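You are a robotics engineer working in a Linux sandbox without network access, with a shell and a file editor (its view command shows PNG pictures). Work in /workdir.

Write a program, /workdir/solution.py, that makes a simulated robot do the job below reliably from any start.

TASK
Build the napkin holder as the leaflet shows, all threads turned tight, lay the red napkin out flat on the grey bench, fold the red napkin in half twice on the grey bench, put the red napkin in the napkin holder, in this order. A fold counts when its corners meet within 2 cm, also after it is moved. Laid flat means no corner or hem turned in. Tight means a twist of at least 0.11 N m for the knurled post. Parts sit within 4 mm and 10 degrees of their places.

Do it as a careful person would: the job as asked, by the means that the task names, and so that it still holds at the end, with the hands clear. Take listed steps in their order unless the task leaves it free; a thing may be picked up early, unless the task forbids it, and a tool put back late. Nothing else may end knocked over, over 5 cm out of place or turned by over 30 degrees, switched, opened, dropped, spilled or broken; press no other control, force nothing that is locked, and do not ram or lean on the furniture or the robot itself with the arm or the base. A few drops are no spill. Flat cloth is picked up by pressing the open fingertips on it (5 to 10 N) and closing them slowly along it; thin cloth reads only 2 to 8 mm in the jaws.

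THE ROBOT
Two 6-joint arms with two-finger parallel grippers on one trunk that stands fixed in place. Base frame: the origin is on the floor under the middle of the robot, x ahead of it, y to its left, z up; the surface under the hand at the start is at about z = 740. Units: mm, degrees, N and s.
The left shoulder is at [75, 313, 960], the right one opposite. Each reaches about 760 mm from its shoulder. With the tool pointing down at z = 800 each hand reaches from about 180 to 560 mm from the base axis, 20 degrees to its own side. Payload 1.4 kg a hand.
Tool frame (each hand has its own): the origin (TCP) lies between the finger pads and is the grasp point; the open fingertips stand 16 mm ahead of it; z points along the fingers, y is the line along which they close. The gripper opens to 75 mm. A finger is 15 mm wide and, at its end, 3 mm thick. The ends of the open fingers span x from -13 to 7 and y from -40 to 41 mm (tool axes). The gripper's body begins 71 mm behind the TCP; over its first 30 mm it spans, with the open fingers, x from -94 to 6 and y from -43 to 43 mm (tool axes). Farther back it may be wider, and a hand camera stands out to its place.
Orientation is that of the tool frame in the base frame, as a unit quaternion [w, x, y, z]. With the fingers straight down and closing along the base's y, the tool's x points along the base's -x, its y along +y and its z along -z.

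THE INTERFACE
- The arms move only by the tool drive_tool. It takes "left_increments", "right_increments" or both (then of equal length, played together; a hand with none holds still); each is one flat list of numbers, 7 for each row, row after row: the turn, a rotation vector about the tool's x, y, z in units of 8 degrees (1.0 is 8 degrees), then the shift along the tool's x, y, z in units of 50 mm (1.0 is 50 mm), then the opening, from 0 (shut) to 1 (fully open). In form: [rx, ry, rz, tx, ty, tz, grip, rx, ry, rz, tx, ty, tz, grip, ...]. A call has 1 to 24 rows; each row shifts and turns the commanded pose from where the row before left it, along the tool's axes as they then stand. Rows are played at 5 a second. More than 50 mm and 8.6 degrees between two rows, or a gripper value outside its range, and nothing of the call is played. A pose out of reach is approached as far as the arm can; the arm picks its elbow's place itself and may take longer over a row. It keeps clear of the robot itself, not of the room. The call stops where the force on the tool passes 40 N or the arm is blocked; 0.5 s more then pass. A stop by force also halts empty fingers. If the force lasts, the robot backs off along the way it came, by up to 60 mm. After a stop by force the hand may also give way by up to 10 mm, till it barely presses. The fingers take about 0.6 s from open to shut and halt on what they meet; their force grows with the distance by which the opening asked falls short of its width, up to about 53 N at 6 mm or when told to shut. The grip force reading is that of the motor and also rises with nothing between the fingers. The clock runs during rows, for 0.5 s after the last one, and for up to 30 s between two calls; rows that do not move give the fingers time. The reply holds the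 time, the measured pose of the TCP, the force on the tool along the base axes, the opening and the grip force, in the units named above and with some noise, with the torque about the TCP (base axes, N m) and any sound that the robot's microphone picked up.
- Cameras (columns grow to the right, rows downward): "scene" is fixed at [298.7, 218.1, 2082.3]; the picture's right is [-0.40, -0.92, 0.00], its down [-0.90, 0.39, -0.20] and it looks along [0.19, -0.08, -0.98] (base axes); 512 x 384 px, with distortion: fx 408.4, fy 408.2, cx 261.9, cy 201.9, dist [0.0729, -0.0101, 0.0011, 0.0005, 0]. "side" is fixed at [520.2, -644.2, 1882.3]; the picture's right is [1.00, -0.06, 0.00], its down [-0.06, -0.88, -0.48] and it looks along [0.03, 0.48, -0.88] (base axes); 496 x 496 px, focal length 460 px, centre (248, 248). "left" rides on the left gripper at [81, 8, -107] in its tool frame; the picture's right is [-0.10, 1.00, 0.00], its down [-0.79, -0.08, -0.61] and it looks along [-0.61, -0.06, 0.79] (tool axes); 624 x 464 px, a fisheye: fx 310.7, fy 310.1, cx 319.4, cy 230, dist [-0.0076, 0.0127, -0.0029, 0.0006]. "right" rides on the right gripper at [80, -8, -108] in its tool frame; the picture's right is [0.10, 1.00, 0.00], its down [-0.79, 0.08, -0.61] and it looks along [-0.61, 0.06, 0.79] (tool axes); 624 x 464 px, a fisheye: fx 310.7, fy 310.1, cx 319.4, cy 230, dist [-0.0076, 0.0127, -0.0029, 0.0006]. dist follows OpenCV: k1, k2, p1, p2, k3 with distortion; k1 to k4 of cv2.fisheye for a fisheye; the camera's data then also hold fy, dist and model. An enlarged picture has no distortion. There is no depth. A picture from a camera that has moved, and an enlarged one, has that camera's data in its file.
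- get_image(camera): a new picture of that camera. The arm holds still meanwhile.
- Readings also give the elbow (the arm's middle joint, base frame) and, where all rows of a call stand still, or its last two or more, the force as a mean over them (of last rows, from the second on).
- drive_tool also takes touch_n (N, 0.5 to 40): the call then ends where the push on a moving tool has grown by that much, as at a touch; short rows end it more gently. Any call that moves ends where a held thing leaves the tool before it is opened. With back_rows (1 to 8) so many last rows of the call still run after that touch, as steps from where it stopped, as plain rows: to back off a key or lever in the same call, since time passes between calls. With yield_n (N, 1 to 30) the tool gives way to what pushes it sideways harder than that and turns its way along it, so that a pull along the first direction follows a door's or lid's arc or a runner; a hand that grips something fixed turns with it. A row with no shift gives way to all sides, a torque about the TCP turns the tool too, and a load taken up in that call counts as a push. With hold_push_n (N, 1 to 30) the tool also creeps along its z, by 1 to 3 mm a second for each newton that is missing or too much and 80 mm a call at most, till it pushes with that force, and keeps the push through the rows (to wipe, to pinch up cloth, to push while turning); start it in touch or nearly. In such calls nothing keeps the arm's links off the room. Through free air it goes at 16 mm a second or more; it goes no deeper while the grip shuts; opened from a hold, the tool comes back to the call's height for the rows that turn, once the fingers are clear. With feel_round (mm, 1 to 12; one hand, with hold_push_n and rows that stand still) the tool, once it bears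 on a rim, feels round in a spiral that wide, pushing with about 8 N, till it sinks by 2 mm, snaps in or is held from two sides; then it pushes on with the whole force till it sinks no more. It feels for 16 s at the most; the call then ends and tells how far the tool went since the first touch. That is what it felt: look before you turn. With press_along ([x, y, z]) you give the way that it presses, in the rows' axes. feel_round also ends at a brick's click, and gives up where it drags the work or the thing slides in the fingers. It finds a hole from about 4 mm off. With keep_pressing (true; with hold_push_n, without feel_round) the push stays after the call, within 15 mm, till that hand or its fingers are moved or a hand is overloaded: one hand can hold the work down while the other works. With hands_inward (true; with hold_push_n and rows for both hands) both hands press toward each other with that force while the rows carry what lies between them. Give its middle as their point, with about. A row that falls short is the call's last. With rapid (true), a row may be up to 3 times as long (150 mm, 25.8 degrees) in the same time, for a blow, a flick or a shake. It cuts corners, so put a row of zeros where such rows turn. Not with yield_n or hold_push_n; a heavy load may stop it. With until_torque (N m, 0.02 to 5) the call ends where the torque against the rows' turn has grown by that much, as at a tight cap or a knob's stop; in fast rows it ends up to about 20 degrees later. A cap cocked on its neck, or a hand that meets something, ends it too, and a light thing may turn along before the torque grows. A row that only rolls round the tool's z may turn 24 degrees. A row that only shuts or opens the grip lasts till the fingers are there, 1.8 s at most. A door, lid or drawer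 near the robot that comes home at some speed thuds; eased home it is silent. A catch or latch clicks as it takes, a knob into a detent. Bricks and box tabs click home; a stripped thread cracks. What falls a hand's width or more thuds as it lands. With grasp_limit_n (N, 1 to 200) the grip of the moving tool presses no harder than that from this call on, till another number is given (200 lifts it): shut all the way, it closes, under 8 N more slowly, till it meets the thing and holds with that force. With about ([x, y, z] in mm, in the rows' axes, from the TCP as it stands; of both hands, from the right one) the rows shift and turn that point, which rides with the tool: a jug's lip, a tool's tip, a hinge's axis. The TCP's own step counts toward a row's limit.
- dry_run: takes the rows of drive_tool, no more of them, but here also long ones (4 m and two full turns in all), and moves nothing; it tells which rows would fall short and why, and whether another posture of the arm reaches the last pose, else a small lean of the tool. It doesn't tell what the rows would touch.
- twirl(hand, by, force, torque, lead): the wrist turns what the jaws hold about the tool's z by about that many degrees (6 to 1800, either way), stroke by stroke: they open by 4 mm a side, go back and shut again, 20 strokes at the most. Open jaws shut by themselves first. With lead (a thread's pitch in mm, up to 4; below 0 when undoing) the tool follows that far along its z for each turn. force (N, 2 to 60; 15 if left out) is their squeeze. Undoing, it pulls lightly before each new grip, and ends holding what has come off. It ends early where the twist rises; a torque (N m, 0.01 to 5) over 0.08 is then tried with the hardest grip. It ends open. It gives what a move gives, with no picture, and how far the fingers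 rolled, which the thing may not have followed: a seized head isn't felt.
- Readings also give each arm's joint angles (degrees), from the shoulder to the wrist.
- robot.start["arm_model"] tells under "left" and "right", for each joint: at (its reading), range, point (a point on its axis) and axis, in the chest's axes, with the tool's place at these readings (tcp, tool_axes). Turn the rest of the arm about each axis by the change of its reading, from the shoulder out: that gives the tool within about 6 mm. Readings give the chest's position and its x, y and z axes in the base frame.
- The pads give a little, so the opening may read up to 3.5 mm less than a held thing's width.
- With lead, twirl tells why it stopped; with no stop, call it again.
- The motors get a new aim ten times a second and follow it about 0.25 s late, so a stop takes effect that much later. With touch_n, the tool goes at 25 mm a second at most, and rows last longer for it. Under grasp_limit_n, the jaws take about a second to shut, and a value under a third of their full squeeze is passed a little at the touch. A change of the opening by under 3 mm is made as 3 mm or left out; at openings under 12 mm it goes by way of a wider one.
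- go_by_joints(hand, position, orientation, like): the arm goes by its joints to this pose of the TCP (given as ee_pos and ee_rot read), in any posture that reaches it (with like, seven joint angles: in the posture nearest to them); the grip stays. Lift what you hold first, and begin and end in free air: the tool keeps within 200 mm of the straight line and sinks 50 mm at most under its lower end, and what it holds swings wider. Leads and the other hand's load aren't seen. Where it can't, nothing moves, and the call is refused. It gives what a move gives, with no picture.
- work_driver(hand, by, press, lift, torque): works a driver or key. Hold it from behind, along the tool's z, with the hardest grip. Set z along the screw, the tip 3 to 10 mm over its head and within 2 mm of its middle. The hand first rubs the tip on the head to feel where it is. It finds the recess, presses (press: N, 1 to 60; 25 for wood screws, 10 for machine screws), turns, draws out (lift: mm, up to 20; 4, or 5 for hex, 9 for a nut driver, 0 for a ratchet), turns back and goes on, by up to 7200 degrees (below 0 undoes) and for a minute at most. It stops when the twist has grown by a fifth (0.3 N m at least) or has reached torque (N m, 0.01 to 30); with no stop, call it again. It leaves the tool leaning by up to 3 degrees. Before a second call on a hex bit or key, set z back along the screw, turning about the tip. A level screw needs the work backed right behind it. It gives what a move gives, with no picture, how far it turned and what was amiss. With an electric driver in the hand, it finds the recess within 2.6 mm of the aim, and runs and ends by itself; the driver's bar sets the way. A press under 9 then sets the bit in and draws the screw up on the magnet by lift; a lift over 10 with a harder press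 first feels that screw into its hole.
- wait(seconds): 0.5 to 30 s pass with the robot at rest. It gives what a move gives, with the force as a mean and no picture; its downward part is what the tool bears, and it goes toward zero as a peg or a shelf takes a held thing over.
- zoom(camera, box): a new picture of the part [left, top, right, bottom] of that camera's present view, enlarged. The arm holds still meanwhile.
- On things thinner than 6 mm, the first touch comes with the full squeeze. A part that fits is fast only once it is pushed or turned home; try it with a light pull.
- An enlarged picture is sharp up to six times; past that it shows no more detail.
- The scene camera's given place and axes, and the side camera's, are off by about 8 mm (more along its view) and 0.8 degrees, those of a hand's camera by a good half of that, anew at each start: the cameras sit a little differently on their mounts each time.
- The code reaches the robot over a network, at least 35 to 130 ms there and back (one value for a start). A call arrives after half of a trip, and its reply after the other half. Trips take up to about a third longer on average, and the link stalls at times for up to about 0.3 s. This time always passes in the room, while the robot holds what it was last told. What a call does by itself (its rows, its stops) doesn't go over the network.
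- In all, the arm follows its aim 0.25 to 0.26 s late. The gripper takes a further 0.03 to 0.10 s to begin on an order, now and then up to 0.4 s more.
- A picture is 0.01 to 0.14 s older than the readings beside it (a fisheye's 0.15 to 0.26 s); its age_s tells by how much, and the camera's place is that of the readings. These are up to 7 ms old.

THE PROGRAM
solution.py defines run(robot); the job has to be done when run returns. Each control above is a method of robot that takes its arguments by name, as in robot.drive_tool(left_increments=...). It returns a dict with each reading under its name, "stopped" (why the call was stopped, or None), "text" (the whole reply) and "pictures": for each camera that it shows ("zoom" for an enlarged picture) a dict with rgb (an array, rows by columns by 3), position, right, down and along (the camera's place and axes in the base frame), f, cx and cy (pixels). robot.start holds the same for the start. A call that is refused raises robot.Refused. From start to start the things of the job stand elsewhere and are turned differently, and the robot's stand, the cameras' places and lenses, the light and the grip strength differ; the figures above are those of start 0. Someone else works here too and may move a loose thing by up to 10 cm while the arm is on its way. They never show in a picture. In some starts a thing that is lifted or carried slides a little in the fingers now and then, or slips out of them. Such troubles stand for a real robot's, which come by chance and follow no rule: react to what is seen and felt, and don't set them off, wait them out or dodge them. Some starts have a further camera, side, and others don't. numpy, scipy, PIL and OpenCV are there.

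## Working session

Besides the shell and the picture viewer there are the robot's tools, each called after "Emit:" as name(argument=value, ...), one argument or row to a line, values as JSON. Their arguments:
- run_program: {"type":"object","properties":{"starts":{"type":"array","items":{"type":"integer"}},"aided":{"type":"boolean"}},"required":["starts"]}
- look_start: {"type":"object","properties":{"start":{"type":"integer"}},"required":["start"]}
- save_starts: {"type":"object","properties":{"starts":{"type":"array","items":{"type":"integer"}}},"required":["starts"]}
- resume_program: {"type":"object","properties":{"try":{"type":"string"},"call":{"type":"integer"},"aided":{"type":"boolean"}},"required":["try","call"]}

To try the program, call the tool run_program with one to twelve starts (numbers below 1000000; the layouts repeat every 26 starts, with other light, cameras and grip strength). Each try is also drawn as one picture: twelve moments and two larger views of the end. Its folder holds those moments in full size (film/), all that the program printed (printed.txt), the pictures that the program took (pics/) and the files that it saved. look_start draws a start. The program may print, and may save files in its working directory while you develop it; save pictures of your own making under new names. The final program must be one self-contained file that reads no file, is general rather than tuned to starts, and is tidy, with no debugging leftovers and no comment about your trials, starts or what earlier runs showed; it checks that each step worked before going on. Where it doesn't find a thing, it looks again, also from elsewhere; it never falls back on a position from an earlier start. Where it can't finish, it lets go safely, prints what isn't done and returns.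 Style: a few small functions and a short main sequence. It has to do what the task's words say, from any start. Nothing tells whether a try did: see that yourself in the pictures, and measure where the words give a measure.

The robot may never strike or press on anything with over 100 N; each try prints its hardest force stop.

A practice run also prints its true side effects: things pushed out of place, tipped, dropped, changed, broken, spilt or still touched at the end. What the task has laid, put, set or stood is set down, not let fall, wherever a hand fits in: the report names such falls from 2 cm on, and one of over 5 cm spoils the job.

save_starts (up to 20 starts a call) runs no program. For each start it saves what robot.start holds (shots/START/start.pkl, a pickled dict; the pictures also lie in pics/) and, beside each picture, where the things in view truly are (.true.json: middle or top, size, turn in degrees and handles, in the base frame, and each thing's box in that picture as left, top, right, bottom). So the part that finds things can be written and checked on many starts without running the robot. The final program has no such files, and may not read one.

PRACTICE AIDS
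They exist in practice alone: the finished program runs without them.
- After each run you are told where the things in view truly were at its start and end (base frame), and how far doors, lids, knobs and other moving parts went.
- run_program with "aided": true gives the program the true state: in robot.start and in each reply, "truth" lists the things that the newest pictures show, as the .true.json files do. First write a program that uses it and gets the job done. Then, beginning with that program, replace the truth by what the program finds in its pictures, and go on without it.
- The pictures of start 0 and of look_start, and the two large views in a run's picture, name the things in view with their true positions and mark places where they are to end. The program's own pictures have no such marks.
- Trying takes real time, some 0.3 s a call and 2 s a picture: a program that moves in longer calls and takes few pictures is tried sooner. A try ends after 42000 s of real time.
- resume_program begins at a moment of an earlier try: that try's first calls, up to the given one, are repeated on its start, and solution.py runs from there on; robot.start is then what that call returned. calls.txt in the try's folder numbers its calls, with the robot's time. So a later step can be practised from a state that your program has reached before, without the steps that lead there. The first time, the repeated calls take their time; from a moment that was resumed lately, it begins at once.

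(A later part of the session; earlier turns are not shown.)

View /workdir/a.png

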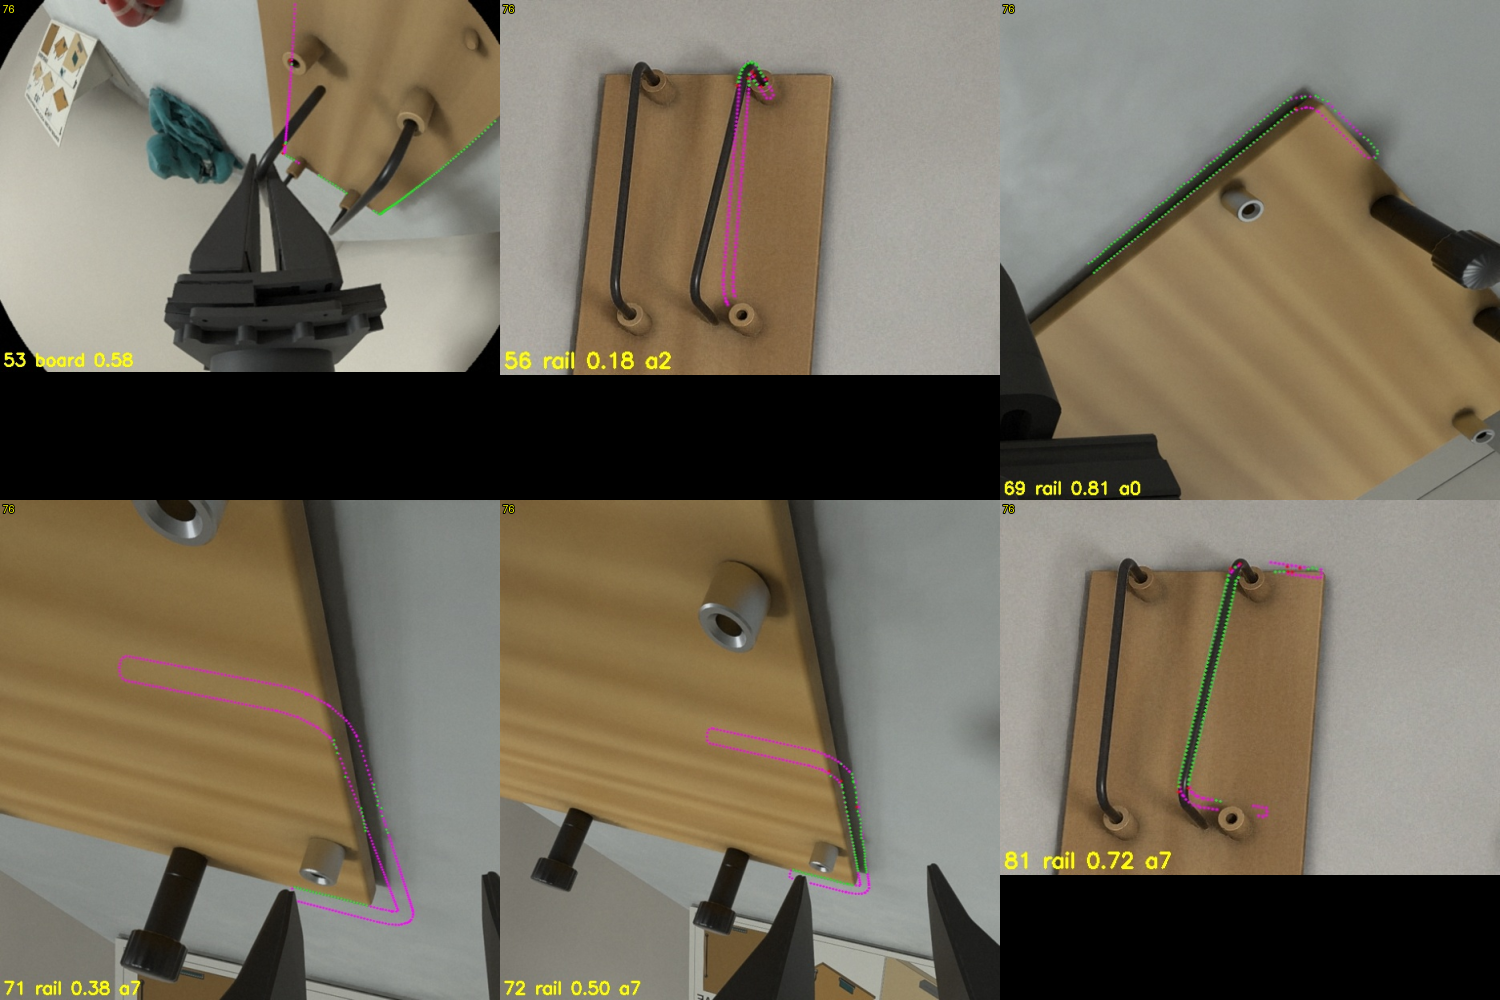

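```bash
cd /workdir && cp -r src src_bak_0505 && cp dev/lib.py dev/lib_old.py && ./py - <<'E'
from sub import sub
# coarse shift search
sub('a_vision.py','''    def matched(self):''','''    def best_shift(self, unknown, steps):
        """Of many shifts of an Unknown that carries the shape, the one at which the outline lies best on the picture's edges."""
        points, _, normals, looks = self.contour(8.0)
        if not len(points):
            return steps[0]
        shifted = points + (steps * unknown.spread)[:, None, :3] @ (inv(resolve(self.camera)) @ unknown.guess)[:3, :3].T
        inner, outer = (sample(tone(self.view, LOOKS[looks[0]]), self.view.pixels(shifted + by * normals)) for by in (-1.5, 1.5))
        return steps[(np.clip(inner - outer, 0, 0.4) * self.view.inside(self.view.pixels(shifted), 15)).sum(1).argmax()]

    def matched(self):''')
sub('e_parts.py','''def screens(room, view, camera, but):
    """What may hide a part from a camera: the hands, the boards' fittings and the other parts."""''','''def screens(room, view, camera, but, error):
    """What may hide a part from a camera: the boards' fittings, the other parts and the hands. The other hand shares the error of the part's pose."""''')
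sub('e_parts.py','''[([hand.pose], gripper(hand.width))''','''[([*error, hand.pose], gripper(hand.width))''')
sub('e_parts.py','''    camera = [near.tool, near.hand.mount] if near.hand else [near.pose]
    hiding, reach = screens(room, near, camera, part), 2 * np.max(mm) * near.focal[0] / norm(part.middle - at(near.pose))
    whole = len(Sight(near, camera, [part.pose], part.kind.solids).contour(4.0)[0])
    best = (0.0, part.pose)
    for attempt in range(8):
        guess = Unknown(middle, mm, degrees)
        guess.step = chance.normal(0, 0.6 * (attempt > 1), 6)
        sight = Sight(near, camera, [guess, inv(middle) @ part.pose], part.kind.solids, hiding)
        share = fit([sight], [guess], np.geomspace(np.clip(reach / (3 if attempt else 1), 6, 90), 2, 10))''',
'''    guess, camera = Unknown(middle, mm, degrees), [near.tool, near.hand.mount] if near.hand else [near.pose]
    sight = Sight(near, camera, [guess, inv(middle) @ part.pose], part.kind.solids, screens(room, near, camera, part, [guess, inv(middle)]))
    reach = 2 * np.max(mm) * near.focal[0] / norm(part.middle - at(near.pose))
    whole = len(Sight(near, camera, [part.pose], part.kind.solids).contour(4.0)[0])
    best, likeliest = (0.0, part.pose), sight.best_shift(guess, chance.normal(0, (1.2, 1.2, 1.2, 0, 0, 0), (500, 6)))
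    for attempt in range(8):
        guess.step = likeliest if attempt == 2 else chance.normal(0, 0.6 * (attempt > 2), 6)
        share = fit([sight], [guess], np.geomspace(np.clip(reach / (3 if attempt else 1), 6, 90), 2, 10))''')
# rail poses from thin dark lines
s=open('src/f_assemble.py').read(); a,b=s.index('def swung('),s.index('def check_grasp(')
open('src/f_assemble.py','w').write(s[:a]+'''def swung(rail, view):
    """The pose of a held rail, which may have swung round its bar and slid along it between the fingers."""
    return darkest_rail(view, [(rail.pose @ shift(0, slide, 56) @ turn(Y, swing) @ shift(z=-56), min(abs(swing) / 7, 2.5) + abs(slide) / 16)
                               for swing in range(-135, 136, 3) for slide in range(-30, 31, 2)])


'''+s[b:])
sub('e_parts.py','''def right_way_up(''','''def darkest_rail(view, choices):
    """Of some poses of a rail, each with a handicap, the one in which its wire best covers the thin dark lines of a picture."""
    light = np.log(cv2.GaussianBlur(view.rgb.astype(np.float32), (0, 0), 1).mean(-1) + 20)
    backdrop, hand = cv2.morphologyEx(light, cv2.MORPH_CLOSE, disc(17)), np.zeros(light.shape, np.uint8)
    thin = np.clip(2 * (backdrop - light), 0, 1) - 0.5
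    if view.hand:
        for solid in gripper(view.width):
            cv2.fillConvexPoly(hand, cv2.convexHull(np.int32(view.project(carry(view.tool, solid.points)))), 1)
        thin *= np.clip(2 * (backdrop - np.median(light[hand > 0])) - 0.7, 0, 1) * (hand == 0)
    wire = np.concatenate([np.linspace(a, b, int(norm(b - a)), endpoint=False) for a, b in zip(WIRE, WIRE[1:])])

    def merit(choice):
        cells = view.project(carry(choice[0], wire))
        cells = cells[view.inside(cells)]
        column, row = cells[np.unique(cells // 7 @ (1, 1000), return_index=True)[1]].round().astype(int).T
        return thin[row, column].sum() - choice[1]

    return max(choices, key=merit)[0]


def pivoted(room, rail):
    """The likeliest pose of a rail that has only one foot in its stands."""
    place = room.board @ rail.stand
    view = room.rig.zoom(room.rig.overview(), carry(place, box((-130, 130), (-100, 100), (0, 60))))
    return darkest_rail(view, [(place @ shift(y=end) @ turn(Z, by) @ shift(y=-end), 0) for end in (SOCKET_Y, -SOCKET_Y) for by in range(-60, 61)])


def right_way_up(''')
sub('e_parts.py','''    places = [room.board @ part.stand, room.holder @ part.seat] if part.stand is not None else []
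    for place in places:
        part.pose, part.on_board = place, place is places[0]
        if measure(room, part, rig.overview(), (4, 4, 1), (2, 2, 3), least=0.3 if part.kind is PLATE else 0.62):
            part.pose = place
            return
    part.pose = None''','''    places = [room.board @ part.stand, room.holder @ part.seat] if part.stand is not None else []
    for place in places + ([pivoted(room, part)] if part.kind is RAIL else []):
        part.pose, part.on_board = place, place is not places[1]
        if measure(room, part, rig.overview(), (4, 4, 1), (2, 2, 3), least=0.3 if part.kind is PLATE else 0.62):
            part.pose, part.stand = place, inv(room.board) @ place if part.on_board else part.stand
            return
    part.pose, part.on_board = None, False''')
# seat fit
sub('f_assemble.py','''returns the seat's pose as seen with it. A plate may have slid far along its length."""''','''returns the seat's pose as seen with it. Rails and plate may have slid far along their length."""''')
sub('f_assemble.py','''    part.pose = swung(part, view) if kind is RAIL else part.pose
    middle = pose(part.middle, hand.pose)
    place, lookout = Unknown(middle, (3, 0.5, 3), (3, 3, 3)), Unknown(side.tool, 8, 1.5)''','''    guesses = [swung(part, view), part.pose] if kind is RAIL else [part.pose]
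    part.pose, middle = guesses[0], hand.pose if kind is RAIL else pose(part.middle, hand.pose)
    place, lookout = Unknown(middle, (3, 0.5, 3), 5 if kind is RAIL else 3), Unknown(side.tool, 8, 1.5)''')
sub('f_assemble.py','''    for slide in (0, 10, -10):
        place.guess, place.step = moved(middle, slide * part.pose[:3, 1]), np.zeros(6)
''','''    for slide, guess in itertools.product((0, 10, -10), guesses):
        place.guess, place.step = guess @ shift(y=slide) @ inv(body[1]), np.zeros(6)
''')
sub('f_assemble.py','''        if kind is not PLATE or fits[-1][0] > 0.82:
            break
    share, found, base = fits[-1 if fits[-1][0] > 0.82 else 0]''','''        if kind is POST or fits[-1][0] > 0.82:
            break
    share, found, base = max(fits, key=lambda fit: fit[0]) if kind is RAIL or fits[-1][0] > 0.82 else fits[0]''')
sub('f_assemble.py','''    for force in range(8, 61, 6):''','''    for force in range(8, 33, 6):''')
sub('f_assemble.py''','''hand.force[2] > 32 or slid[2] < -8 or norm(slid[:2]) > 12:''','''slid[2] < -6 or norm(slid[:2]) > 8:''')
E
python3 build.py tests/hooks.py tests/full0.py tests/asm3.py
cat > dev/seatb.py <<'E'
# seatb.py LIB RUN... : replay the rail seatings that gave trouble
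import sys,importlib
sys.modules['lib']=importlib.import_module(sys.argv[1])
from replay import *
import io,contextlib,time
np.set_printoptions(precision=1,suppress=True)
for run in sys.argv[2:]:
    c=calls(run); txt=open(f'/workdir/runs/{run}/log.txt').read(); segs=re.split(r'\[checkpoint [^\]]*call (\d+)\]',txt)
    for i in range(1,len(segs)-2,2):
        n0,seg,n1=int(segs[i]),segs[i+1],int(segs[i+2])
        if 'push rail' not in seg or (seg.count('push rail')<2 and 'does not snap' not in seg): continue
        room=ck(run,n0); hand=room.rig.right; part=hand.part; R=room.rig.robot=Replay(c,n0); room.rig.loose=0
        for p in room.parts: p.kind={'post':POST,'rail':RAIL}.get(p.kind.name,PLATE)
        tr=[]; lib.trace=lambda s,n: tr.append(n); lib.truth_of=lambda *a:''
        pics=[n for n in range(n0+1,n1) if c[n][0]=='get_image' and c[n][1]['camera']=='right']; old=re.findall(r'seen.*(E \[.*)',seg); print(run,n0)
        for k,n in enumerate(pics[:min(7,len(old)+1)]):
            room.rig.update(next(c[m][2] for m in range(n,0,-1) if 'left_ee_pos' in c[m][2])); R.n=n-1; R.truth=c[n][2].get('truth',[]); tr.clear()
            with contextlib.redirect_stdout(io.StringIO()) as o:
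                try: check_grasp(room,hand) if k==0 else sight_seat(room,part)
                except Mishap as e: print('E [',e)
            if k: print('   %-34s'%old[k-1],'| %-34s'%(re.findall(r'E \[.*',o.getvalue()) or ['?'])[0],' '.join(t[-8:-1] for t in tr if 'seat' in t),flush=True)
E
cd dev; (timeout 200 ../py seatb.py lib 171_start105 171_start90 > /tmp/s1.txt 2>&1 &) ; timeout 200 ../py seatb.py lib 171_start86 170_start60 170_start92 167_start53 > /tmp/s2.txt 2>&1; sleep 3; cat /tmp/s1.txt /tmp/s2.txt | cut -c1-130
```

```text
171_start105 391
   E [ 0.3  0.2 -0.2] tilt 3/8        | ?                                  1.  0.9
   E [ 3.1 -0.6 -0.9] tilt 1/7        | ?                                  1.  0.8
   E [ 3.9 -0.3 -1.1] tilt 1/8        | ?                                  1.  0.9
   E [ 3.5 -0.5  0.6] tilt 0/9        | ?                                  1.  0.9
   E [ 1.5 -0.  -0.3] tilt 0/9        | ?                                  0.9 0.9
   E [ 4.2 -0.4 -2.1] tilt 3/15       | ?                                  0.9 0.9
171_start105 605
   E [-0.1 -0.4  0.3] tilt 2/2        | ?                                  1.  0.9
   E [-4.2  0.3 -0.2] tilt 1/1        | ?                                  1.  1. 
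   E [ 3.  -2.1  1.2] tilt 0/6        | ?                                  1.  1. 
   E [  2.3 -10.1  -0.8] tilt 1/6     | ?                                  0.7 0.4 1.  1. 
   E [ 3.  -3.1  0.8] tilt 2/6        | ?                                  1.  1. 
   E [ 0.6 -2.8  0.8] tilt 2/5        | ?                                  1.  1. 
171_start105 782
   E [ 1.2 -7.   0.9] tilt 1/1        | ?                                  0.6 0.5 1.  0.9
   E [  1.4 -10.5   0.9] tilt 0/1     | ?                                  0.7 0.9
   E [  1.2 -16.9   1.1] tilt 1/0     | ?                                  0.7 0.5 0.9 0.9
171_start105 875
   E [ 2.5 -1.6  0.5] tilt 2/2        | ?                                  0.8 0.9
   E [ 2.3 -0.7  0.5] tilt 0/0        | ?                                  0.8 0.9
   E [-3.3  1.2  2. ] tilt 2/4        | ?                                  0.9 1. 
   E [-1.1  0.5  1.5] tilt 1/3        | ?                                  0.9 1. 
   E [-3.   1.3  1.9] tilt 2/2        | ?                                  0.8 0.9
   E [-4.   0.8  2. ] tilt 4/5        | ?                                  0.9 0.3 0.9 1. 
171_start105 1058
   E [-3.   0.9 -0.4] tilt 2/2        | ?                                  0.8 1. 
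   E [-3.   1.3  0.3] tilt 0/0        | ?                                  0.8 0.9
   E [ 2.1 -0.2  1.8] tilt 2/4        | ?                                  0.8 0.9
   E [ 1.1 -1.6  1.3] tilt 2/4        | ?                                  0.8 0.9
   E [ 3.4 -1.5  1.7] tilt 1/2        | ?                                  0.9 1. 
   E [ 2.2 -1.3  1.6] tilt 0/2        | ?                                  0.9 0.9
171_start90 391
   E [-0.9 -2.3 -3.1] tilt 4/4        | ?                                  1.  0.6 1.  0.6 1.  0.8
   E [-2.4 -0.5 -0. ] tilt 4/1        | ?                                  1.  0.8
   E [-2.6 -0.3 -0.2] tilt 2/4        | ?                                  1.  0.9
   E [-3.4  0.5  0. ] tilt 3/5        | ?                                  1.  0.9
   E [-3.2  0.8 -0.2] tilt 5/9        | ?                                  1.  0.9
   E [-4.7  1.   0.2] tilt 4/7        | ?                                  1.  0.9
171_start90 480
   E [-7.2 -3.4 -3.6] tilt 0/17       | ?                                  0.4 1. 
   E [-6.8 -3.6 -3.1] tilt 0/16       | ?                                  0.9 0.  0.9 0.1 0.8 0.3 0.7 0.3 0.7 0.1 0.7 0.1
   E [-7.1 -4.2 -3. ] tilt 0/17       | ?                                  0.9 0.1 0.9 0.1 0.9 0.2 0.7 0.3 0.7 0.1 0.7 0.1
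171_start86 515
   E [-1.7  0.8  0.2] tilt 4/1        | ?                                  1.  0.8
   E [-2.3  1.  -0.4] tilt 2/5        | ?                                  1.  0.8
   E [-3.6  1.5 -0. ] tilt 3/7        | ?                                  1.  0.8
   E [-6.1  2.4 -1.3] tilt 4/15       | ?                                  1.  0.8
170_start60 442
   E [-2.5 -0.3  0.7] tilt 4/1        | ?                                  1.  0.8
   E [-2.1  0.2  0.3] tilt 1/6        | ?                                  1.  0.8
   E [-4.8 -0.1 -0.1] tilt 5/5        | ?                                  1.  0.8
   E [-5.4 -0.2 -0.8] tilt 3/16       | ?                                  0.9 0.8
170_start60 556
   E [-0.9 -0.2  0.8] tilt 2/1        | ?                                  1.  0.8
   E [-2.3 -0.3  0.2] tilt 2/2        | ?                                  1.  0.8
   E [-1.  -0.5 -0.2] tilt 1/4        | ?                                  1.  0.8
   E [-2.2 -0.1  0.1] tilt 2/4        | ?                                  1.  0.8
   E [-2.9  0.   0.5] tilt 2/5        | ?                                  1.  0.8
   E [-4.6  0.1 -0.2] tilt 2/7        | ?                                  1.  0.8
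170_start92 390
   E [-2.7 -0.2  1.4] tilt 5/1        | ?                                  1.  0.8
   E [-2.  -0.7  1.9] tilt 1/4        | ?                                  1.  0.8
   E [-3.8 -0.4  1.7] tilt 3/3        | ?                                  1.  0.8
   E [-3.1 -0.9  1.2] tilt 1/6        | ?                                  1.  0.8
   E [-2.1 -0.8  0.8] tilt 3/6        | ?                                  1.  0.8
   E [-3.4 -1.   1. ] tilt 2/5        | ?                                  1.  0.8
170_start92 641
   E [1.1 1.1 0.5] tilt 0/0           | ?                                  1.  0.8
   E [0.9 1.1 0.7] tilt 1/0           | ?                                  1.  0.8
   E [0.3 1.  0.9] tilt 0/0           | ?                                  1.  0.8
   E [1.2 1.3 0.3] tilt 0/0           | ?                                  1.  0.8
   E [0.2 0.9 0.2] tilt 1/1           | ?                                  1.  0.8
167_start53 367
   E [-1.8  0.8  0.5] tilt 2/3        | ?                                  1.  0.9
   E [-1.   0.1 -0.7] tilt 1/5        | ?                                  1.  0.8
   E [-2.   0.6  0.1] tilt 2/4        | ?                                  0.9 0.9
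   E [-2.8 -0.2  0.7] tilt 2/5        | ?                                  1.  0.8
   E [-3.6  0.4 -0.8] tilt 4/13       | ?                                  0.9 0.9
   E [-5.2  0.6 -1.5] tilt 2/11       | ?                                  1.  0.9
167_start53 468
   E [-9.3  3.2 -2.4] tilt 1/23       | ?                                  0.  0.8 0.  0.8 0.  0.8 0.  0.8 0.  0.7 0.  0.7
   E [-9.6  4.8 -2.2] tilt 1/24       | ?                                  0.8 0.6 0.8 0.6 0.8 0.4 0.8 0.4 0.7 0.7 0.7 0.7
   E [-8.8  5.2 -1.9] tilt 0/23       | ?                                  0.9 0.8 0.8 0.8 0.8 0.5 0.8 0.5 0.7 0.7 0.7 0.7
167_start53 508
   E [-8.5  2.8 -2.7] tilt 1/22       | ?                                  0.  0.9
   E [-9.7  7.1 -2.8] tilt 3/22       | ?                                  0.8 0.7 0.8 0.7 0.8 0.4 0.8 0.4 0.7 0.7 0.7 0.7
   E [-9.8  1.2 -2.4] tilt 1/24       | ?                                  0.9 0.9
167_start53 678
   E [-0.1 -1.   1.9] tilt 0/1        | ?                                  0.7 0.2 1.  0.9
   E [ 1.2 -3.9  0.2] tilt 1/0        | ?                                  1.  1. 
   E [ 2.1 -2.6  0.6] tilt 3/3        | ?                                  1.  1. 
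   E [ 1.4 -2.8  1.2] tilt 1/1        | ?                                  1.  1. 
   E [ 2.1 -3.2  0.6] tilt 2/2        | ?                                  1.  0.9
   E [ 2.6 -2.7  1. ] tilt 3/3        | ?                                  1.  1. 
```

```bash
cd /workdir/dev && sed -i "s/try: check_grasp(room,hand) if k==0 else sight_seat(room,part)/try: check_grasp(room,hand) if k==0 else o.write(truth_at(room,part,sight_seat(room,part)))/" seatb.py && (timeout 200 ../py seatb.py lib 171_start105 171_start90 > /tmp/s1.txt 2>&1 &) ; timeout 200 ../py seatb.py lib 171_start86 170_start60 170_start92 167_start53 > /tmp/s2.txt 2>&1; sleep 3; cat /tmp/s1.txt /tmp/s2.txt | cut -c1-100; grep -n "call 480\]" -A14 ../runs/171_start90/log.txt | cut -c1-80;  grep -n "call 515\]" -A24 ../runs/171_start86/log.txt | cut -c1-80
```

```text
171_start105 391
Traceback (most recent call last):
  File "/workdir/dev/seatb.py", line 19, in <module>
    try: check_grasp(room,hand) if k==0 else o.write(truth_at(room,part,sight_seat(room,part)))
                                             ~~~~~~~^^^^^^^^^^^^^^^^^^^^^^^^^^^^^^^^^^^^^^^^^^^
TypeError: string argument expected, got 'NoneType'
171_start86 515
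Traceback (most recent call last):
  File "/workdir/dev/seatb.py", line 19, in <module>
    try: check_grasp(room,hand) if k==0 else o.write(truth_at(room,part,sight_seat(room,part)))
                                             ~~~~~~~^^^^^^^^^^^^^^^^^^^^^^^^^^^^^^^^^^^^^^^^^^^
TypeError: string argument expected, got 'NoneType'
151:[checkpoint fit a rail: call 480]
152-   t80 0.98
153-   t81 1.00
154-   t82 rail 0.90 a0
155-   t83 rail 0.92 a0
156-   t84 holder 0.97
157-   t85 seat [1.  1.  0.9 0.8 0.8 0. ]
158-   t86 seat [1.  1.  0.9 0.8 0.8 0. ]
159-   seen [-0.5  2.3 30.9  0.3 -0.4 -0.3] E [-7.2 -3.4 -3.6] tilt 0/17
160-   t87 holder 0.94
161-   t88 seat [1.  1.  0.9 0.7 0.8 0. ]
162-   t89 seat [1.  1.  0.9 0.7 0.8 0. ]
163-   seen [-0.1  1.1 18.5  0.3 -0.1  0.1] E [-6.8 -3.6 -3.1] tilt 0/16
164-   push rail 0 [-0.7  0.3  1.8  0.5 -0.1 -0.4] [-0.4 -0.4  1.6] 2.4 err [-7.
165-   t90 holder 0.92
175:[checkpoint fit a rail: call 515]
176-   t86 rail 1.00 a0
177-   t87 holder 0.87
178-   t88 seat [0.9 0.9 1.  0.7 1.  0.8]
179-   t89 seat [0.9 0.9 1.  0.7 1.  0.8]
180-   seen [-4.3  1.1 32.8 -0.   4.1 -0.7] E [-1.7  0.8  0.2] tilt 4/1
181-   t90 holder 0.89
182-   t91 seat [0.9 0.9 1.  0.7 1.  0.8]
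183-   t92 seat [0.9 0.9 1.  0.7 1.  0.8]
184-   seen [-1.2  0.4 18.2 -0.1  2.2 -0. ] E [-2.3  1.  -0.4] tilt 2/5
185-   push rail 0 [-2.  -0.1 11.6 -0.1 -0.1  0.3] [ 0.2 -1.6  7. ] 14.0 err [-2
186-   t93 holder 0.89
187-   t94 seat [0.8 0.9 1.  0.7 1.  0.7]
188-   t95 seat [0.8 0.9 1.  0.7 1.  0.7]
189-   seen [-3.7  0.6 19.5  0.1  2.6 -0.2] E [-3.6  1.5 -0. ] tilt 3/7
190-   push rail 1 [-1.3  0.1  2.2  0.1  0.3 -0.1] [-0.2  0.4  3.8] 3.6 err [ -2
191-   t96 holder 0.88
192-   t97 seat [0.9 0.9 1.  0.8 0.9 0.9]
193-   t98 seat [0.9 0.9 1.  0.8 0.9 0.9]
194-   seen [-0.2  4.8  4.3  3.9  0.4  1.8] E [-6.1  2.4 -1.3] tilt 4/15
195-   stands [ 2.5  5.1 -1.5 -2.8  4.6 10. ]
196-   press 8 [-4.4 10.2 -3.9  4.5  1.5  2.2] [-1.8 -1.   6.1] 
197-   press 14 [-13.2  17.7 -30.7   6.3   3.8   3.1] [ 0.7 -1.1  0.8] 
198-STORY [a rail does not snap in]
199-Trying again: a rail does not snap in.
```

```bash
cd /workdir/dev && grep -n "truth_at" lib.py | head -3; ./t.sh 3 520 171_start90 83 88 89 && cp ../a.png ../b.png && ./t.sh 3 520 171_start86 86 91 92 && ../py -c "
import cv2,numpy as np
a,b=cv2.imread('/workdir/b.png'),cv2.imread('/workdir/a.png'); cv2.imwrite('/workdir/a.png',np.vstack([a,b]))"; ../py - <<'E'
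s=open('seatb.py').read()
s=s.replace("for run in sys.argv[2:]:","src=open('devtail.py').read(); exec(src[src.index('def things'):src.index('class _P')]); exec(src[src.index('def truth_at'):].split('\\ndef ')[0])\nfor run in sys.argv[2:]:")
open('seatb.py','w').write(s)
E
(timeout 200 ../py seatb.py lib 171_start105 171_start90 > /tmp/s1.txt 2>&1 &) ; timeout 200 ../py seatb.py lib 171_start86 170_start60 170_start92 167_start53 > /tmp/s2.txt 2>&1; sleep 3; cat /tmp/s1.txt /tmp/s2.txt | cut -c1-80
```

```text
1810:    print("   seen", untwist(inv(seat) @ part.pose), truth_at(room, part, seat))
3169:trace=watch_hang=watch_pinch=checkpoint=truth_of=truth_at=_none
171_start105 391
   E [ 0.3  0.2 -0.2] tilt 3/8        | E [-1.4  0.6  0.3] tilt 7/8        1.  0
   E [ 3.1 -0.6 -0.9] tilt 1/7        | E [-1.  -0.3 -0.2] tilt 8/7        1.  0
   E [ 3.9 -0.3 -1.1] tilt 1/8        | E [-1.   0.4  0. ] tilt 10/8       1.  0
   E [ 3.5 -0.5  0.6] tilt 0/9        | E [-1.3  0.4  1. ] tilt 11/9       1.  0
   E [ 1.5 -0.  -0.3] tilt 0/9        | E [-1.1  0.2  0.9] tilt 11/9       0.9 0
   E [ 4.2 -0.4 -2.1] tilt 3/15       | E [-1.5  0.6 -1.3] tilt 13/15      0.9 0
171_start105 605
   E [-0.1 -0.4  0.3] tilt 2/2        | E [-0.8 -0.4  0.3] tilt 2/2        1.  0
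   E [-4.2  0.3 -0.2] tilt 1/1        | E [-2.4  0.1  0.2] tilt 1/1        1.  1
   E [ 3.  -2.1  1.2] tilt 0/6        | E [-0.1 -0.6  1. ] tilt 6/6        1.  1
   E [  2.3 -10.1  -0.8] tilt 1/6     | E [-1.2 -0.   0.7] tilt 7/6        0.7 0
   E [ 3.  -3.1  0.8] tilt 2/6        | E [-0.7 -0.4 -0.1] tilt 6/6        1.  1
   E [ 0.6 -2.8  0.8] tilt 2/5        | E [-2.8 -1.1 -0.3] tilt 4/5        1.  1
171_start105 782
   E [ 1.2 -7.   0.9] tilt 1/1        | E [1.  1.7 0.6] tilt 1/1           0.6 0
   E [  1.4 -10.5   0.9] tilt 0/1     | E [1.1 1.5 1.1] tilt 1/1           0.7 0
   E [  1.2 -16.9   1.1] tilt 1/0     | E [0.4 1.6 1. ] tilt 0/0           0.7 0
171_start105 875
   E [ 2.5 -1.6  0.5] tilt 2/2        | E [ 2.  -1.4  0.5] tilt 2/2        0.8 0
   E [ 2.3 -0.7  0.5] tilt 0/0        | E [ 1.9 -0.6  0.6] tilt 0/0        0.8 0
   E [-3.3  1.2  2. ] tilt 2/4        | E [-1.  -0.8  1.1] tilt 3/4        0.9 1
   E [-1.1  0.5  1.5] tilt 1/3        | E [ 2.2 -1.3  0.3] tilt 3/3        0.9 1
   E [-3.   1.3  1.9] tilt 2/2        | E [ 0.1 -0.9  1. ] tilt 2/2        0.8 0
   E [-4.   0.8  2. ] tilt 4/5        | E [ 2.2 -1.4  0.2] tilt 5/5        0.9 0
171_start105 1058
   E [-3.   0.9 -0.4] tilt 2/2        | E [-3.   1.  -0.5] tilt 2/2        0.8 1
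   E [-3.   1.3  0.3] tilt 0/0        | E [-2.9  1.3  0.3] tilt 0/0        0.8 0
   E [ 2.1 -0.2  1.8] tilt 2/4        | E [0.1 1.1 1.3] tilt 3/4           0.8 0
   E [ 1.1 -1.6  1.3] tilt 2/4        | E [-3.6 -0.2 -0. ] tilt 3/4        0.8 0
   E [ 3.4 -1.5  1.7] tilt 1/2        | E [-2.9  1.1 -0.1] tilt 3/2        0.9 1
   E [ 2.2 -1.3  1.6] tilt 0/2        | E [-3.3  0.9 -0.3] tilt 1/2        0.9 0
171_start90 391
   E [-0.9 -2.3 -3.1] tilt 4/4        | E [-1.1 -1.2 -0.4] tilt 4/4        1.  0
   E [-2.4 -0.5 -0. ] tilt 4/1        | E [-1.1 -1.   0.1] tilt 1/1        1.  0
   E [-2.6 -0.3 -0.2] tilt 2/4        | E [-0.5 -0.9 -0.2] tilt 4/3        1.  0
   E [-3.4  0.5  0. ] tilt 3/5        | E [-0.3 -0.4  0.1] tilt 5/5        1.  0
   E [-3.2  0.8 -0.2] tilt 5/9        | E [-0.8 -0.  -0.1] tilt 9/9        1.  0
   E [-4.7  1.   0.2] tilt 4/7        | E [-0.8 -0.2  0.3] tilt 7/7        1.  0
171_start90 480
   E [-7.2 -3.4 -3.6] tilt 0/17       | E [-7.1 -0.6 -3.8] tilt 4/17       0.4 1
   E [-6.8 -3.6 -3.1] tilt 0/16       | E [-6.6 -1.4 -3.9] tilt 1/17       0.9 0
   E [-7.1 -4.2 -3. ] tilt 0/17       | E [-6.3 -1.7 -3.5] tilt 0/16       0.9 0
171_start86 515
   E [-1.7  0.8  0.2] tilt 4/1        | E [-0.7  0.6  0.1] tilt 2/1        1.  0
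   E [-2.3  1.  -0.4] tilt 2/5        | E [ 0.3  0.5 -0.4] tilt 4/5        1.  0
   E [-3.6  1.5 -0. ] tilt 3/7        | E [-0.3  1.  -0. ] tilt 5/7        1.  0
   E [-6.1  2.4 -1.3] tilt 4/15       | E [-1.9  1.6 -0.7] tilt 10/15      1.  0
170_start60 442
   E [-2.5 -0.3  0.7] tilt 4/1        | E [-1.1 -0.5  0.7] tilt 1/1        1.  0
   E [-2.1  0.2  0.3] tilt 1/6        | E [ 0.2 -0.9  0.7] tilt 5/6        1.  0
   E [-4.8 -0.1 -0.1] tilt 5/5        | E [-1.  -0.5  0. ] tilt 3/5        1.  0
   E [-5.4 -0.2 -0.8] tilt 3/16       | E [-1.1 -0.5 -0.1] tilt 12/16      0.9 0
170_start60 556
   E [-0.9 -0.2  0.8] tilt 2/1        | E [-0.2 -0.3  0.9] tilt 1/1        1.  0
   E [-2.3 -0.3  0.2] tilt 2/2        | E [-0.7 -0.6  0.5] tilt 1/2        1.  0
   E [-1.  -0.5 -0.2] tilt 1/4        | E [ 0.2 -0.8  0.1] tilt 3/4        1.  0
   E [-2.2 -0.1  0.1] tilt 2/4        | E [-0.2 -0.4  0.4] tilt 3/4        1.  0
   E [-2.9  0.   0.5] tilt 2/5        | E [ 0.1 -0.4  0.9] tilt 4/5        1.  0
   E [-4.6  0.1 -0.2] tilt 2/7        | E [-0.3 -0.6  0.5] tilt 7/7        1.  0
170_start92 390
   E [-2.7 -0.2  1.4] tilt 5/1        | E [ 0.4 -0.3  0.3] tilt 1/2        1.  0
   E [-2.  -0.7  1.9] tilt 1/4        | E [ 0.6 -1.2  0.6] tilt 5/4        1.  0
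   E [-3.8 -0.4  1.7] tilt 3/3        | E [-0.1 -0.8  0.5] tilt 4/3        1.  0
   E [-3.1 -0.9  1.2] tilt 1/6        | E [ 0.  -1.2  0.2] tilt 6/6        1.  0
   E [-2.1 -0.8  0.8] tilt 3/6        | E [ 0.4 -0.2 -0.1] tilt 6/6        1.  0
   E [-3.4 -1.   1. ] tilt 2/5        | E [ 0.5 -0.2  0.1] tilt 6/5        1.  0
170_start92 641
   E [1.1 1.1 0.5] tilt 0/0           | E [1.6 0.9 0.2] tilt 2/0           1.  0
   E [0.9 1.1 0.7] tilt 1/0           | E [1.1 1.  0.6] tilt 1/0           1.  0
   E [0.3 1.  0.9] tilt 0/0           | E [0.2 1.  0.9] tilt 0/0           1.  0
   E [1.2 1.3 0.3] tilt 0/0           | E [0.6 2.2 0.4] tilt 0/0           1.  0
   E [0.2 0.9 0.2] tilt 1/1           | E [-0.1  0.9  0.3] tilt 1/1        1.  0
167_start53 367
   E [-1.8  0.8  0.5] tilt 2/3        | E [-1.1  0.9  0.7] tilt 1/3        1.  0
   E [-1.   0.1 -0.7] tilt 1/5        | E [-0.4 -0.1 -0.5] tilt 2/5        1.  0
   E [-2.   0.6  0.1] tilt 2/4        | E [-0.6  0.2  0.2] tilt 1/4        0.9 0
   E [-2.8 -0.2  0.7] tilt 2/5        | E [-0.3 -0.5  0.2] tilt 3/5        1.  0
   E [-3.6  0.4 -0.8] tilt 4/13       | E [-0.6  0.1  0.3] tilt 10/13      0.9 0
   E [-5.2  0.6 -1.5] tilt 2/11       | E [-0.9 -0.3  0.9] tilt 9/11       1.  0
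167_start53 468
   E [-9.3  3.2 -2.4] tilt 1/23       | E [-11.2   7.9  -0.4] tilt 2/23    0.  0
   E [-9.6  4.8 -2.2] tilt 1/24       | E [-8.8  3.  -2.3] tilt 1/23       0.8 0
   E [-8.8  5.2 -1.9] tilt 0/23       | E [-5.9  4.8 -2.2] tilt 8/24       0.9 0
167_start53 508
   E [-8.5  2.8 -2.7] tilt 1/22       | E [-9.5  8.7 -0.7] tilt 2/24       0.  0
   E [-9.7  7.1 -2.8] tilt 3/22       | E [-6.6  1.8 -2.3] tilt 4/22       0.8 0
   E [-9.8  1.2 -2.4] tilt 1/24       | E [-1.2  1.4 -0.2] tilt 18/22      0.9 0
167_start53 678
   E [-0.1 -1.   1.9] tilt 0/1        | E [ 0.1 -0.7  0.1] tilt 1/1        0.7 0
   E [ 1.2 -3.9  0.2] tilt 1/0        | E [ 0.2 -1.5  0.7] tilt 0/0        1.  1
   E [ 2.1 -2.6  0.6] tilt 3/3        | E [ 0.3 -1.5  0.3] tilt 3/3        1.  1
   E [ 1.4 -2.8  1.2] tilt 1/1        | E [-0.4 -1.6  0.9] tilt 1/1        1.  1
   E [ 2.1 -3.2  0.6] tilt 2/2        | E [-0.1 -2.3  0.1] tilt 2/2        1.  0
   E [ 2.6 -2.7  1. ] tilt 3/3        | E [ 0.1 -1.4  0.4] tilt 3/3        1.  1
```

View /workdir/a.png

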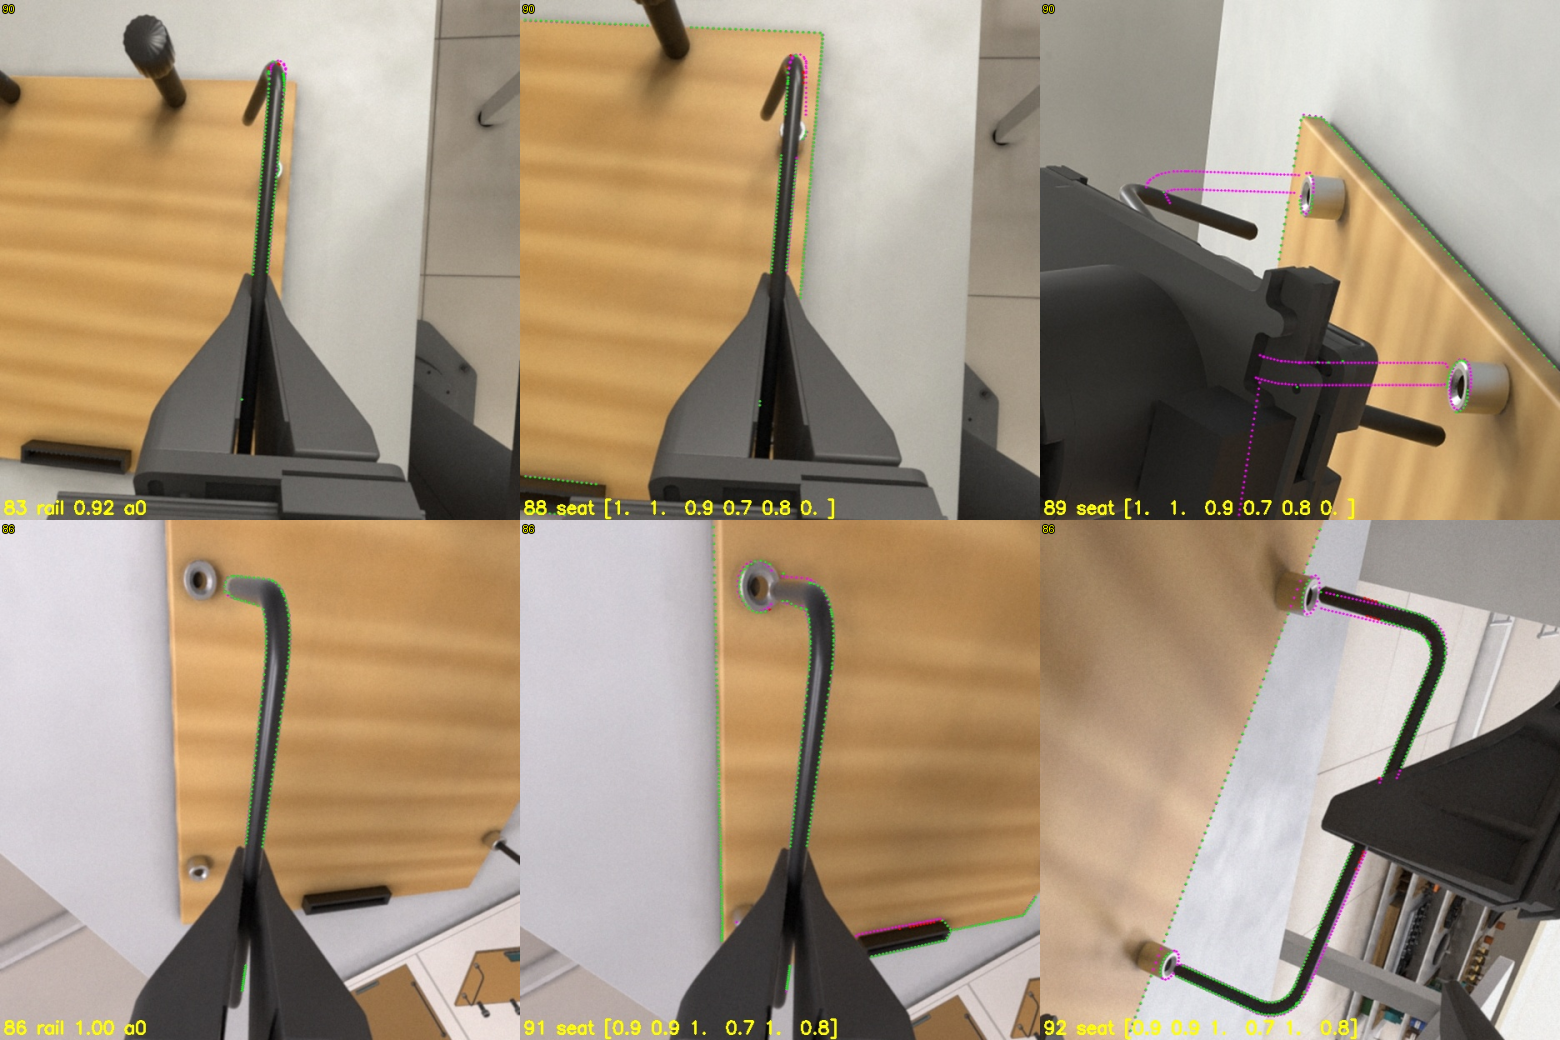

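```bash
cd /workdir && ./py - <<'E'
from sub import sub
sub('f_assemble.py','min(abs(swing) / 7, 2.5)','min(abs(swing) / 18, 2.5)')
sub('f_assemble.py','''    guesses = [swung(part, view), part.pose] if kind is RAIL else [part.pose]
''','''    guesses = [part.pose @ shift(y=slide) for slide in (0, 10, -10)]
    if kind is RAIL:
        guesses = [swung(part, view), *guesses, *(part.pose @ shift(z=56) @ turn(Y, swing) @ shift(z=-56) for swing in (17, -17))]
''')
sub('f_assemble.py','''    for slide, guess in itertools.product((0, 10, -10), guesses):
        place.guess, place.step = guess @ shift(y=slide) @ inv(body[1]), np.zeros(6)
''','''    for guess in guesses:
        place.guess, place.step = guess @ inv(body[1]), np.zeros(6)
''')
sub('f_assemble.py','Rails and plate may have slid far along their length."""','The part may have slid or swung in the fingers."""')
E
python3 build.py tests/hooks.py tests/full0.py tests/asm3.py; cd dev; (timeout 200 ../py seatb.py lib 171_start90 168_start72 > /tmp/s1.txt 2>&1 &) ; timeout 200 ../py seatb.py lib 167_start53 171_start105 > /tmp/s2.txt 2>&1; sleep 1; cat /tmp/s1.txt /tmp/s2.txt | cut -c1-125 | cut -c1-5,22-
```

```text
171_s
   E  tilt 4/4        | E [-1.2 -1.3 -0.6] tilt 4/4        1.  0.8
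   E  tilt 4/1        | E [-1.1 -1.   0.1] tilt 1/1        1.  0.8
   E  tilt 2/4        | E [-0.5 -0.9 -0.2] tilt 4/3        1.  0.9
   E  tilt 3/5        | E [-0.3 -0.3  0.2] tilt 5/5        1.  0.9
   E  tilt 5/9        | E [-0.8  0.1 -0. ] tilt 9/9        1.  0.9
   E  tilt 4/7        | E [-0.8 -0.3  0.3] tilt 7/7        1.  0.9
171_s
   E  tilt 0/17       | E [-7.1 -0.6 -3.8] tilt 4/17       0.4 1. 
   E  tilt 0/16       | E [ 0.   1.2 -0.6] tilt 16/17      0.9 0.  0.9 0.1 0.8 0.3 0.7 0.1 0.7 0.1 0.9 0.6
   E  tilt 0/17       | E [0.1 1.9 0.9] tilt 16/16         1.  0.6 0.9 0.6 0.7 0.5 0.8 0.6 0.8 0.1 0.7 0.2
168_s
   E  tilt 4/1        | E [-1.9  0.5  0.8] tilt 3/1        1.  0.9
   E  tilt 5/5        | E [-0.1  0.   0.7] tilt 4/5        0.9 0.9
   E  tilt 0/12       | E [-1.1  0.2  0.1] tilt 8/12       0.9 0.9
168_s
   E lt 4/9           | E [0.6 0.3 0.5] tilt 8/9           1.  0.9
   E  tilt 1/7        | E [1.  0.3 0.2] tilt 6/7           1.  0.9
   E  tilt 1/10       | E [-1.1 -4.4  0.7] tilt 8/10       0.9 0.9
   E  tilt 1/9        | E [0.6 0.4 0.1] tilt 8/9           0.9 0.8 0.9 0.9
   E .6] tilt 85/13   | E [0.3 0.6 0.4] tilt 10/13         1.  0.9
168_s
   E  tilt 0/1        | E [ 0.7 -0.5  0.3] tilt 1/1        1.  0.9
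   E  tilt 0/1        | E [-0.4 -0.   0.5] tilt 0/1        1.  0.9
   E  tilt 0/1        | E [ 0.2 -0.3  0.8] tilt 1/1        1.  0.9
   E lt 2/0           | E [-0.4 -0.1  0.1] tilt 1/0        1.  0.8
   E  tilt 1/2        | E [ 0.3 -0.4  0.5] tilt 2/2        1.  0.9
   E  tilt 0/1        | E [ 0.2 -0.4  0.8] tilt 0/1        1.  0.9
167_s
   E  tilt 2/3        | E [-1.1  0.9  0.7] tilt 1/3        1.  0.9
   E  tilt 1/5        | E [-0.4 -0.1 -0.5] tilt 2/5        1.  0.8
   E  tilt 2/4        | E [-0.7  0.2  0.2] tilt 1/4        1.  0.9
   E  tilt 2/5        | E [-0.5 -0.6  0.9] tilt 3/5        1.  0.9
   E  tilt 4/13       | E [-0.6  0.1  0.3] tilt 10/13      0.9 0.9
   E  tilt 2/11       | E [-0.9 -0.3  0.9] tilt 9/11       1.  0.9
167_s
   E  tilt 1/23       | E [-7.6  5.3 -1. ] tilt 5/23       0.  0.8
   E  tilt 1/24       | E [ 0.3 -0.3  1.6] tilt 23/23      0.9 0.7 0.9 0.7 0.8 0.4 0.8 0.8 0.7 0.6 1.  0.9
   E  tilt 0/23       | E [-0.  -0.5  1.3] tilt 24/24      1.  0.9
167_s
   E  tilt 1/22       | E [-9.5  8.7 -0.7] tilt 2/24       0.  0.9
   E  tilt 3/22       | E [-0.6  0.1  0.3] tilt 19/22      0.8 0.6 0.8 0.7 0.8 0.4 0.7 0.7 0.7 0.6 0.9 0.8
   E  tilt 1/24       | E [0.3 0.2 0.8] tilt 21/22         1.  0.9
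167_s
   E  tilt 0/1        | E [ 0.1 -0.7  0.1] tilt 1/1        0.7 0.2 1.  0.9
   E  tilt 1/0        | E [ 0.2 -1.5  0.7] tilt 0/0        1.  1. 
   E  tilt 3/3        | E [ 0.3 -1.5  0.3] tilt 3/3        1.  1. 
   E  tilt 1/1        | E [-0.4 -1.6  0.9] tilt 1/1        1.  1. 
   E  tilt 2/2        | E [-0.1 -2.3  0.1] tilt 2/2        1.  0.9
   E  tilt 3/3        | E [ 0.1 -1.4  0.4] tilt 3/3        1.  1. 
171_s
   E  tilt 3/8        | E [-1.3  0.5  0.3] tilt 7/8        1.  0.9
   E  tilt 1/7        | E [-0.9 -0.3 -0.2] tilt 8/7        1.  0.8
   E  tilt 1/8        | E [-1.   0.4  0. ] tilt 10/8       1.  0.9
   E  tilt 0/9        | E [-1.3  0.4  1. ] tilt 11/9       1.  0.9
   E  tilt 0/9        | E [-1.   0.2  1. ] tilt 11/9       0.9 0.9
   E  tilt 3/15       | E [-1.6  0.6 -1.4] tilt 13/15      0.9 0.9
171_s
   E  tilt 2/2        | E [-0.8 -0.4  0.3] tilt 2/2        1.  0.9
   E  tilt 1/1        | E [-2.4  0.1  0.2] tilt 1/1        1.  1. 
   E  tilt 0/6        | E [-0.1 -0.5  1. ] tilt 6/6        1.  1. 
   E .8] tilt 1/6     | E [-0.9 -0.2  0.8] tilt 6/6        1.  1. 
   E  tilt 2/6        | E [-0.7 -0.6  0. ] tilt 6/6        1.  1. 
   E  tilt 2/5        | E [-2.7 -1.  -0.3] tilt 4/5        1.  1. 
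171_s
   E  tilt 1/1        | E [1.  1.7 0.5] tilt 1/1           1.  0.9
   E .9] tilt 0/1     | E [0.9 1.7 0.9] tilt 1/1           1.  0.9
   E .1] tilt 1/0     | E [0.7 1.2 1.3] tilt 0/0           1.  0.9
171_s
   E  tilt 2/2        | E [ 2.  -1.4  0.5] tilt 2/2        0.8 0.9
   E  tilt 0/0        | E [ 2.  -0.6  0.5] tilt 0/0        0.8 0.9
   E  tilt 2/4        | E [-1.1 -0.8  1.1] tilt 3/4        0.8 1. 
   E  tilt 1/3        | E [ 1.8 -1.2  0.4] tilt 3/3        1.  1. 
   E  tilt 2/2        | E [ 0.7 -1.8  0.7] tilt 1/2        1.  0.9
   E  tilt 4/5        | E [ 1.7 -1.3  0.2] tilt 5/5        0.8 0.3 1.  1. 
171_s
   E  tilt 2/2        | E [-3.   1.  -0.5] tilt 2/2        0.8 1. 
   E  tilt 0/0        | E [-2.7  1.3  0.3] tilt 0/0        0.8 0.9
   E  tilt 2/4        | E [-0.5  1.5  1.1] tilt 4/4        1.  1. 
   E  tilt 2/4        | E [-2.8 -0.3  0.2] tilt 3/4        0.9 1. 
   E  tilt 1/2        | E [-2.5  0.8 -0.1] tilt 1/2        0.9 0.9
   E  tilt 0/2        | E [-2.8  0.9 -0.1] tilt 1/2        1.  0.9
```

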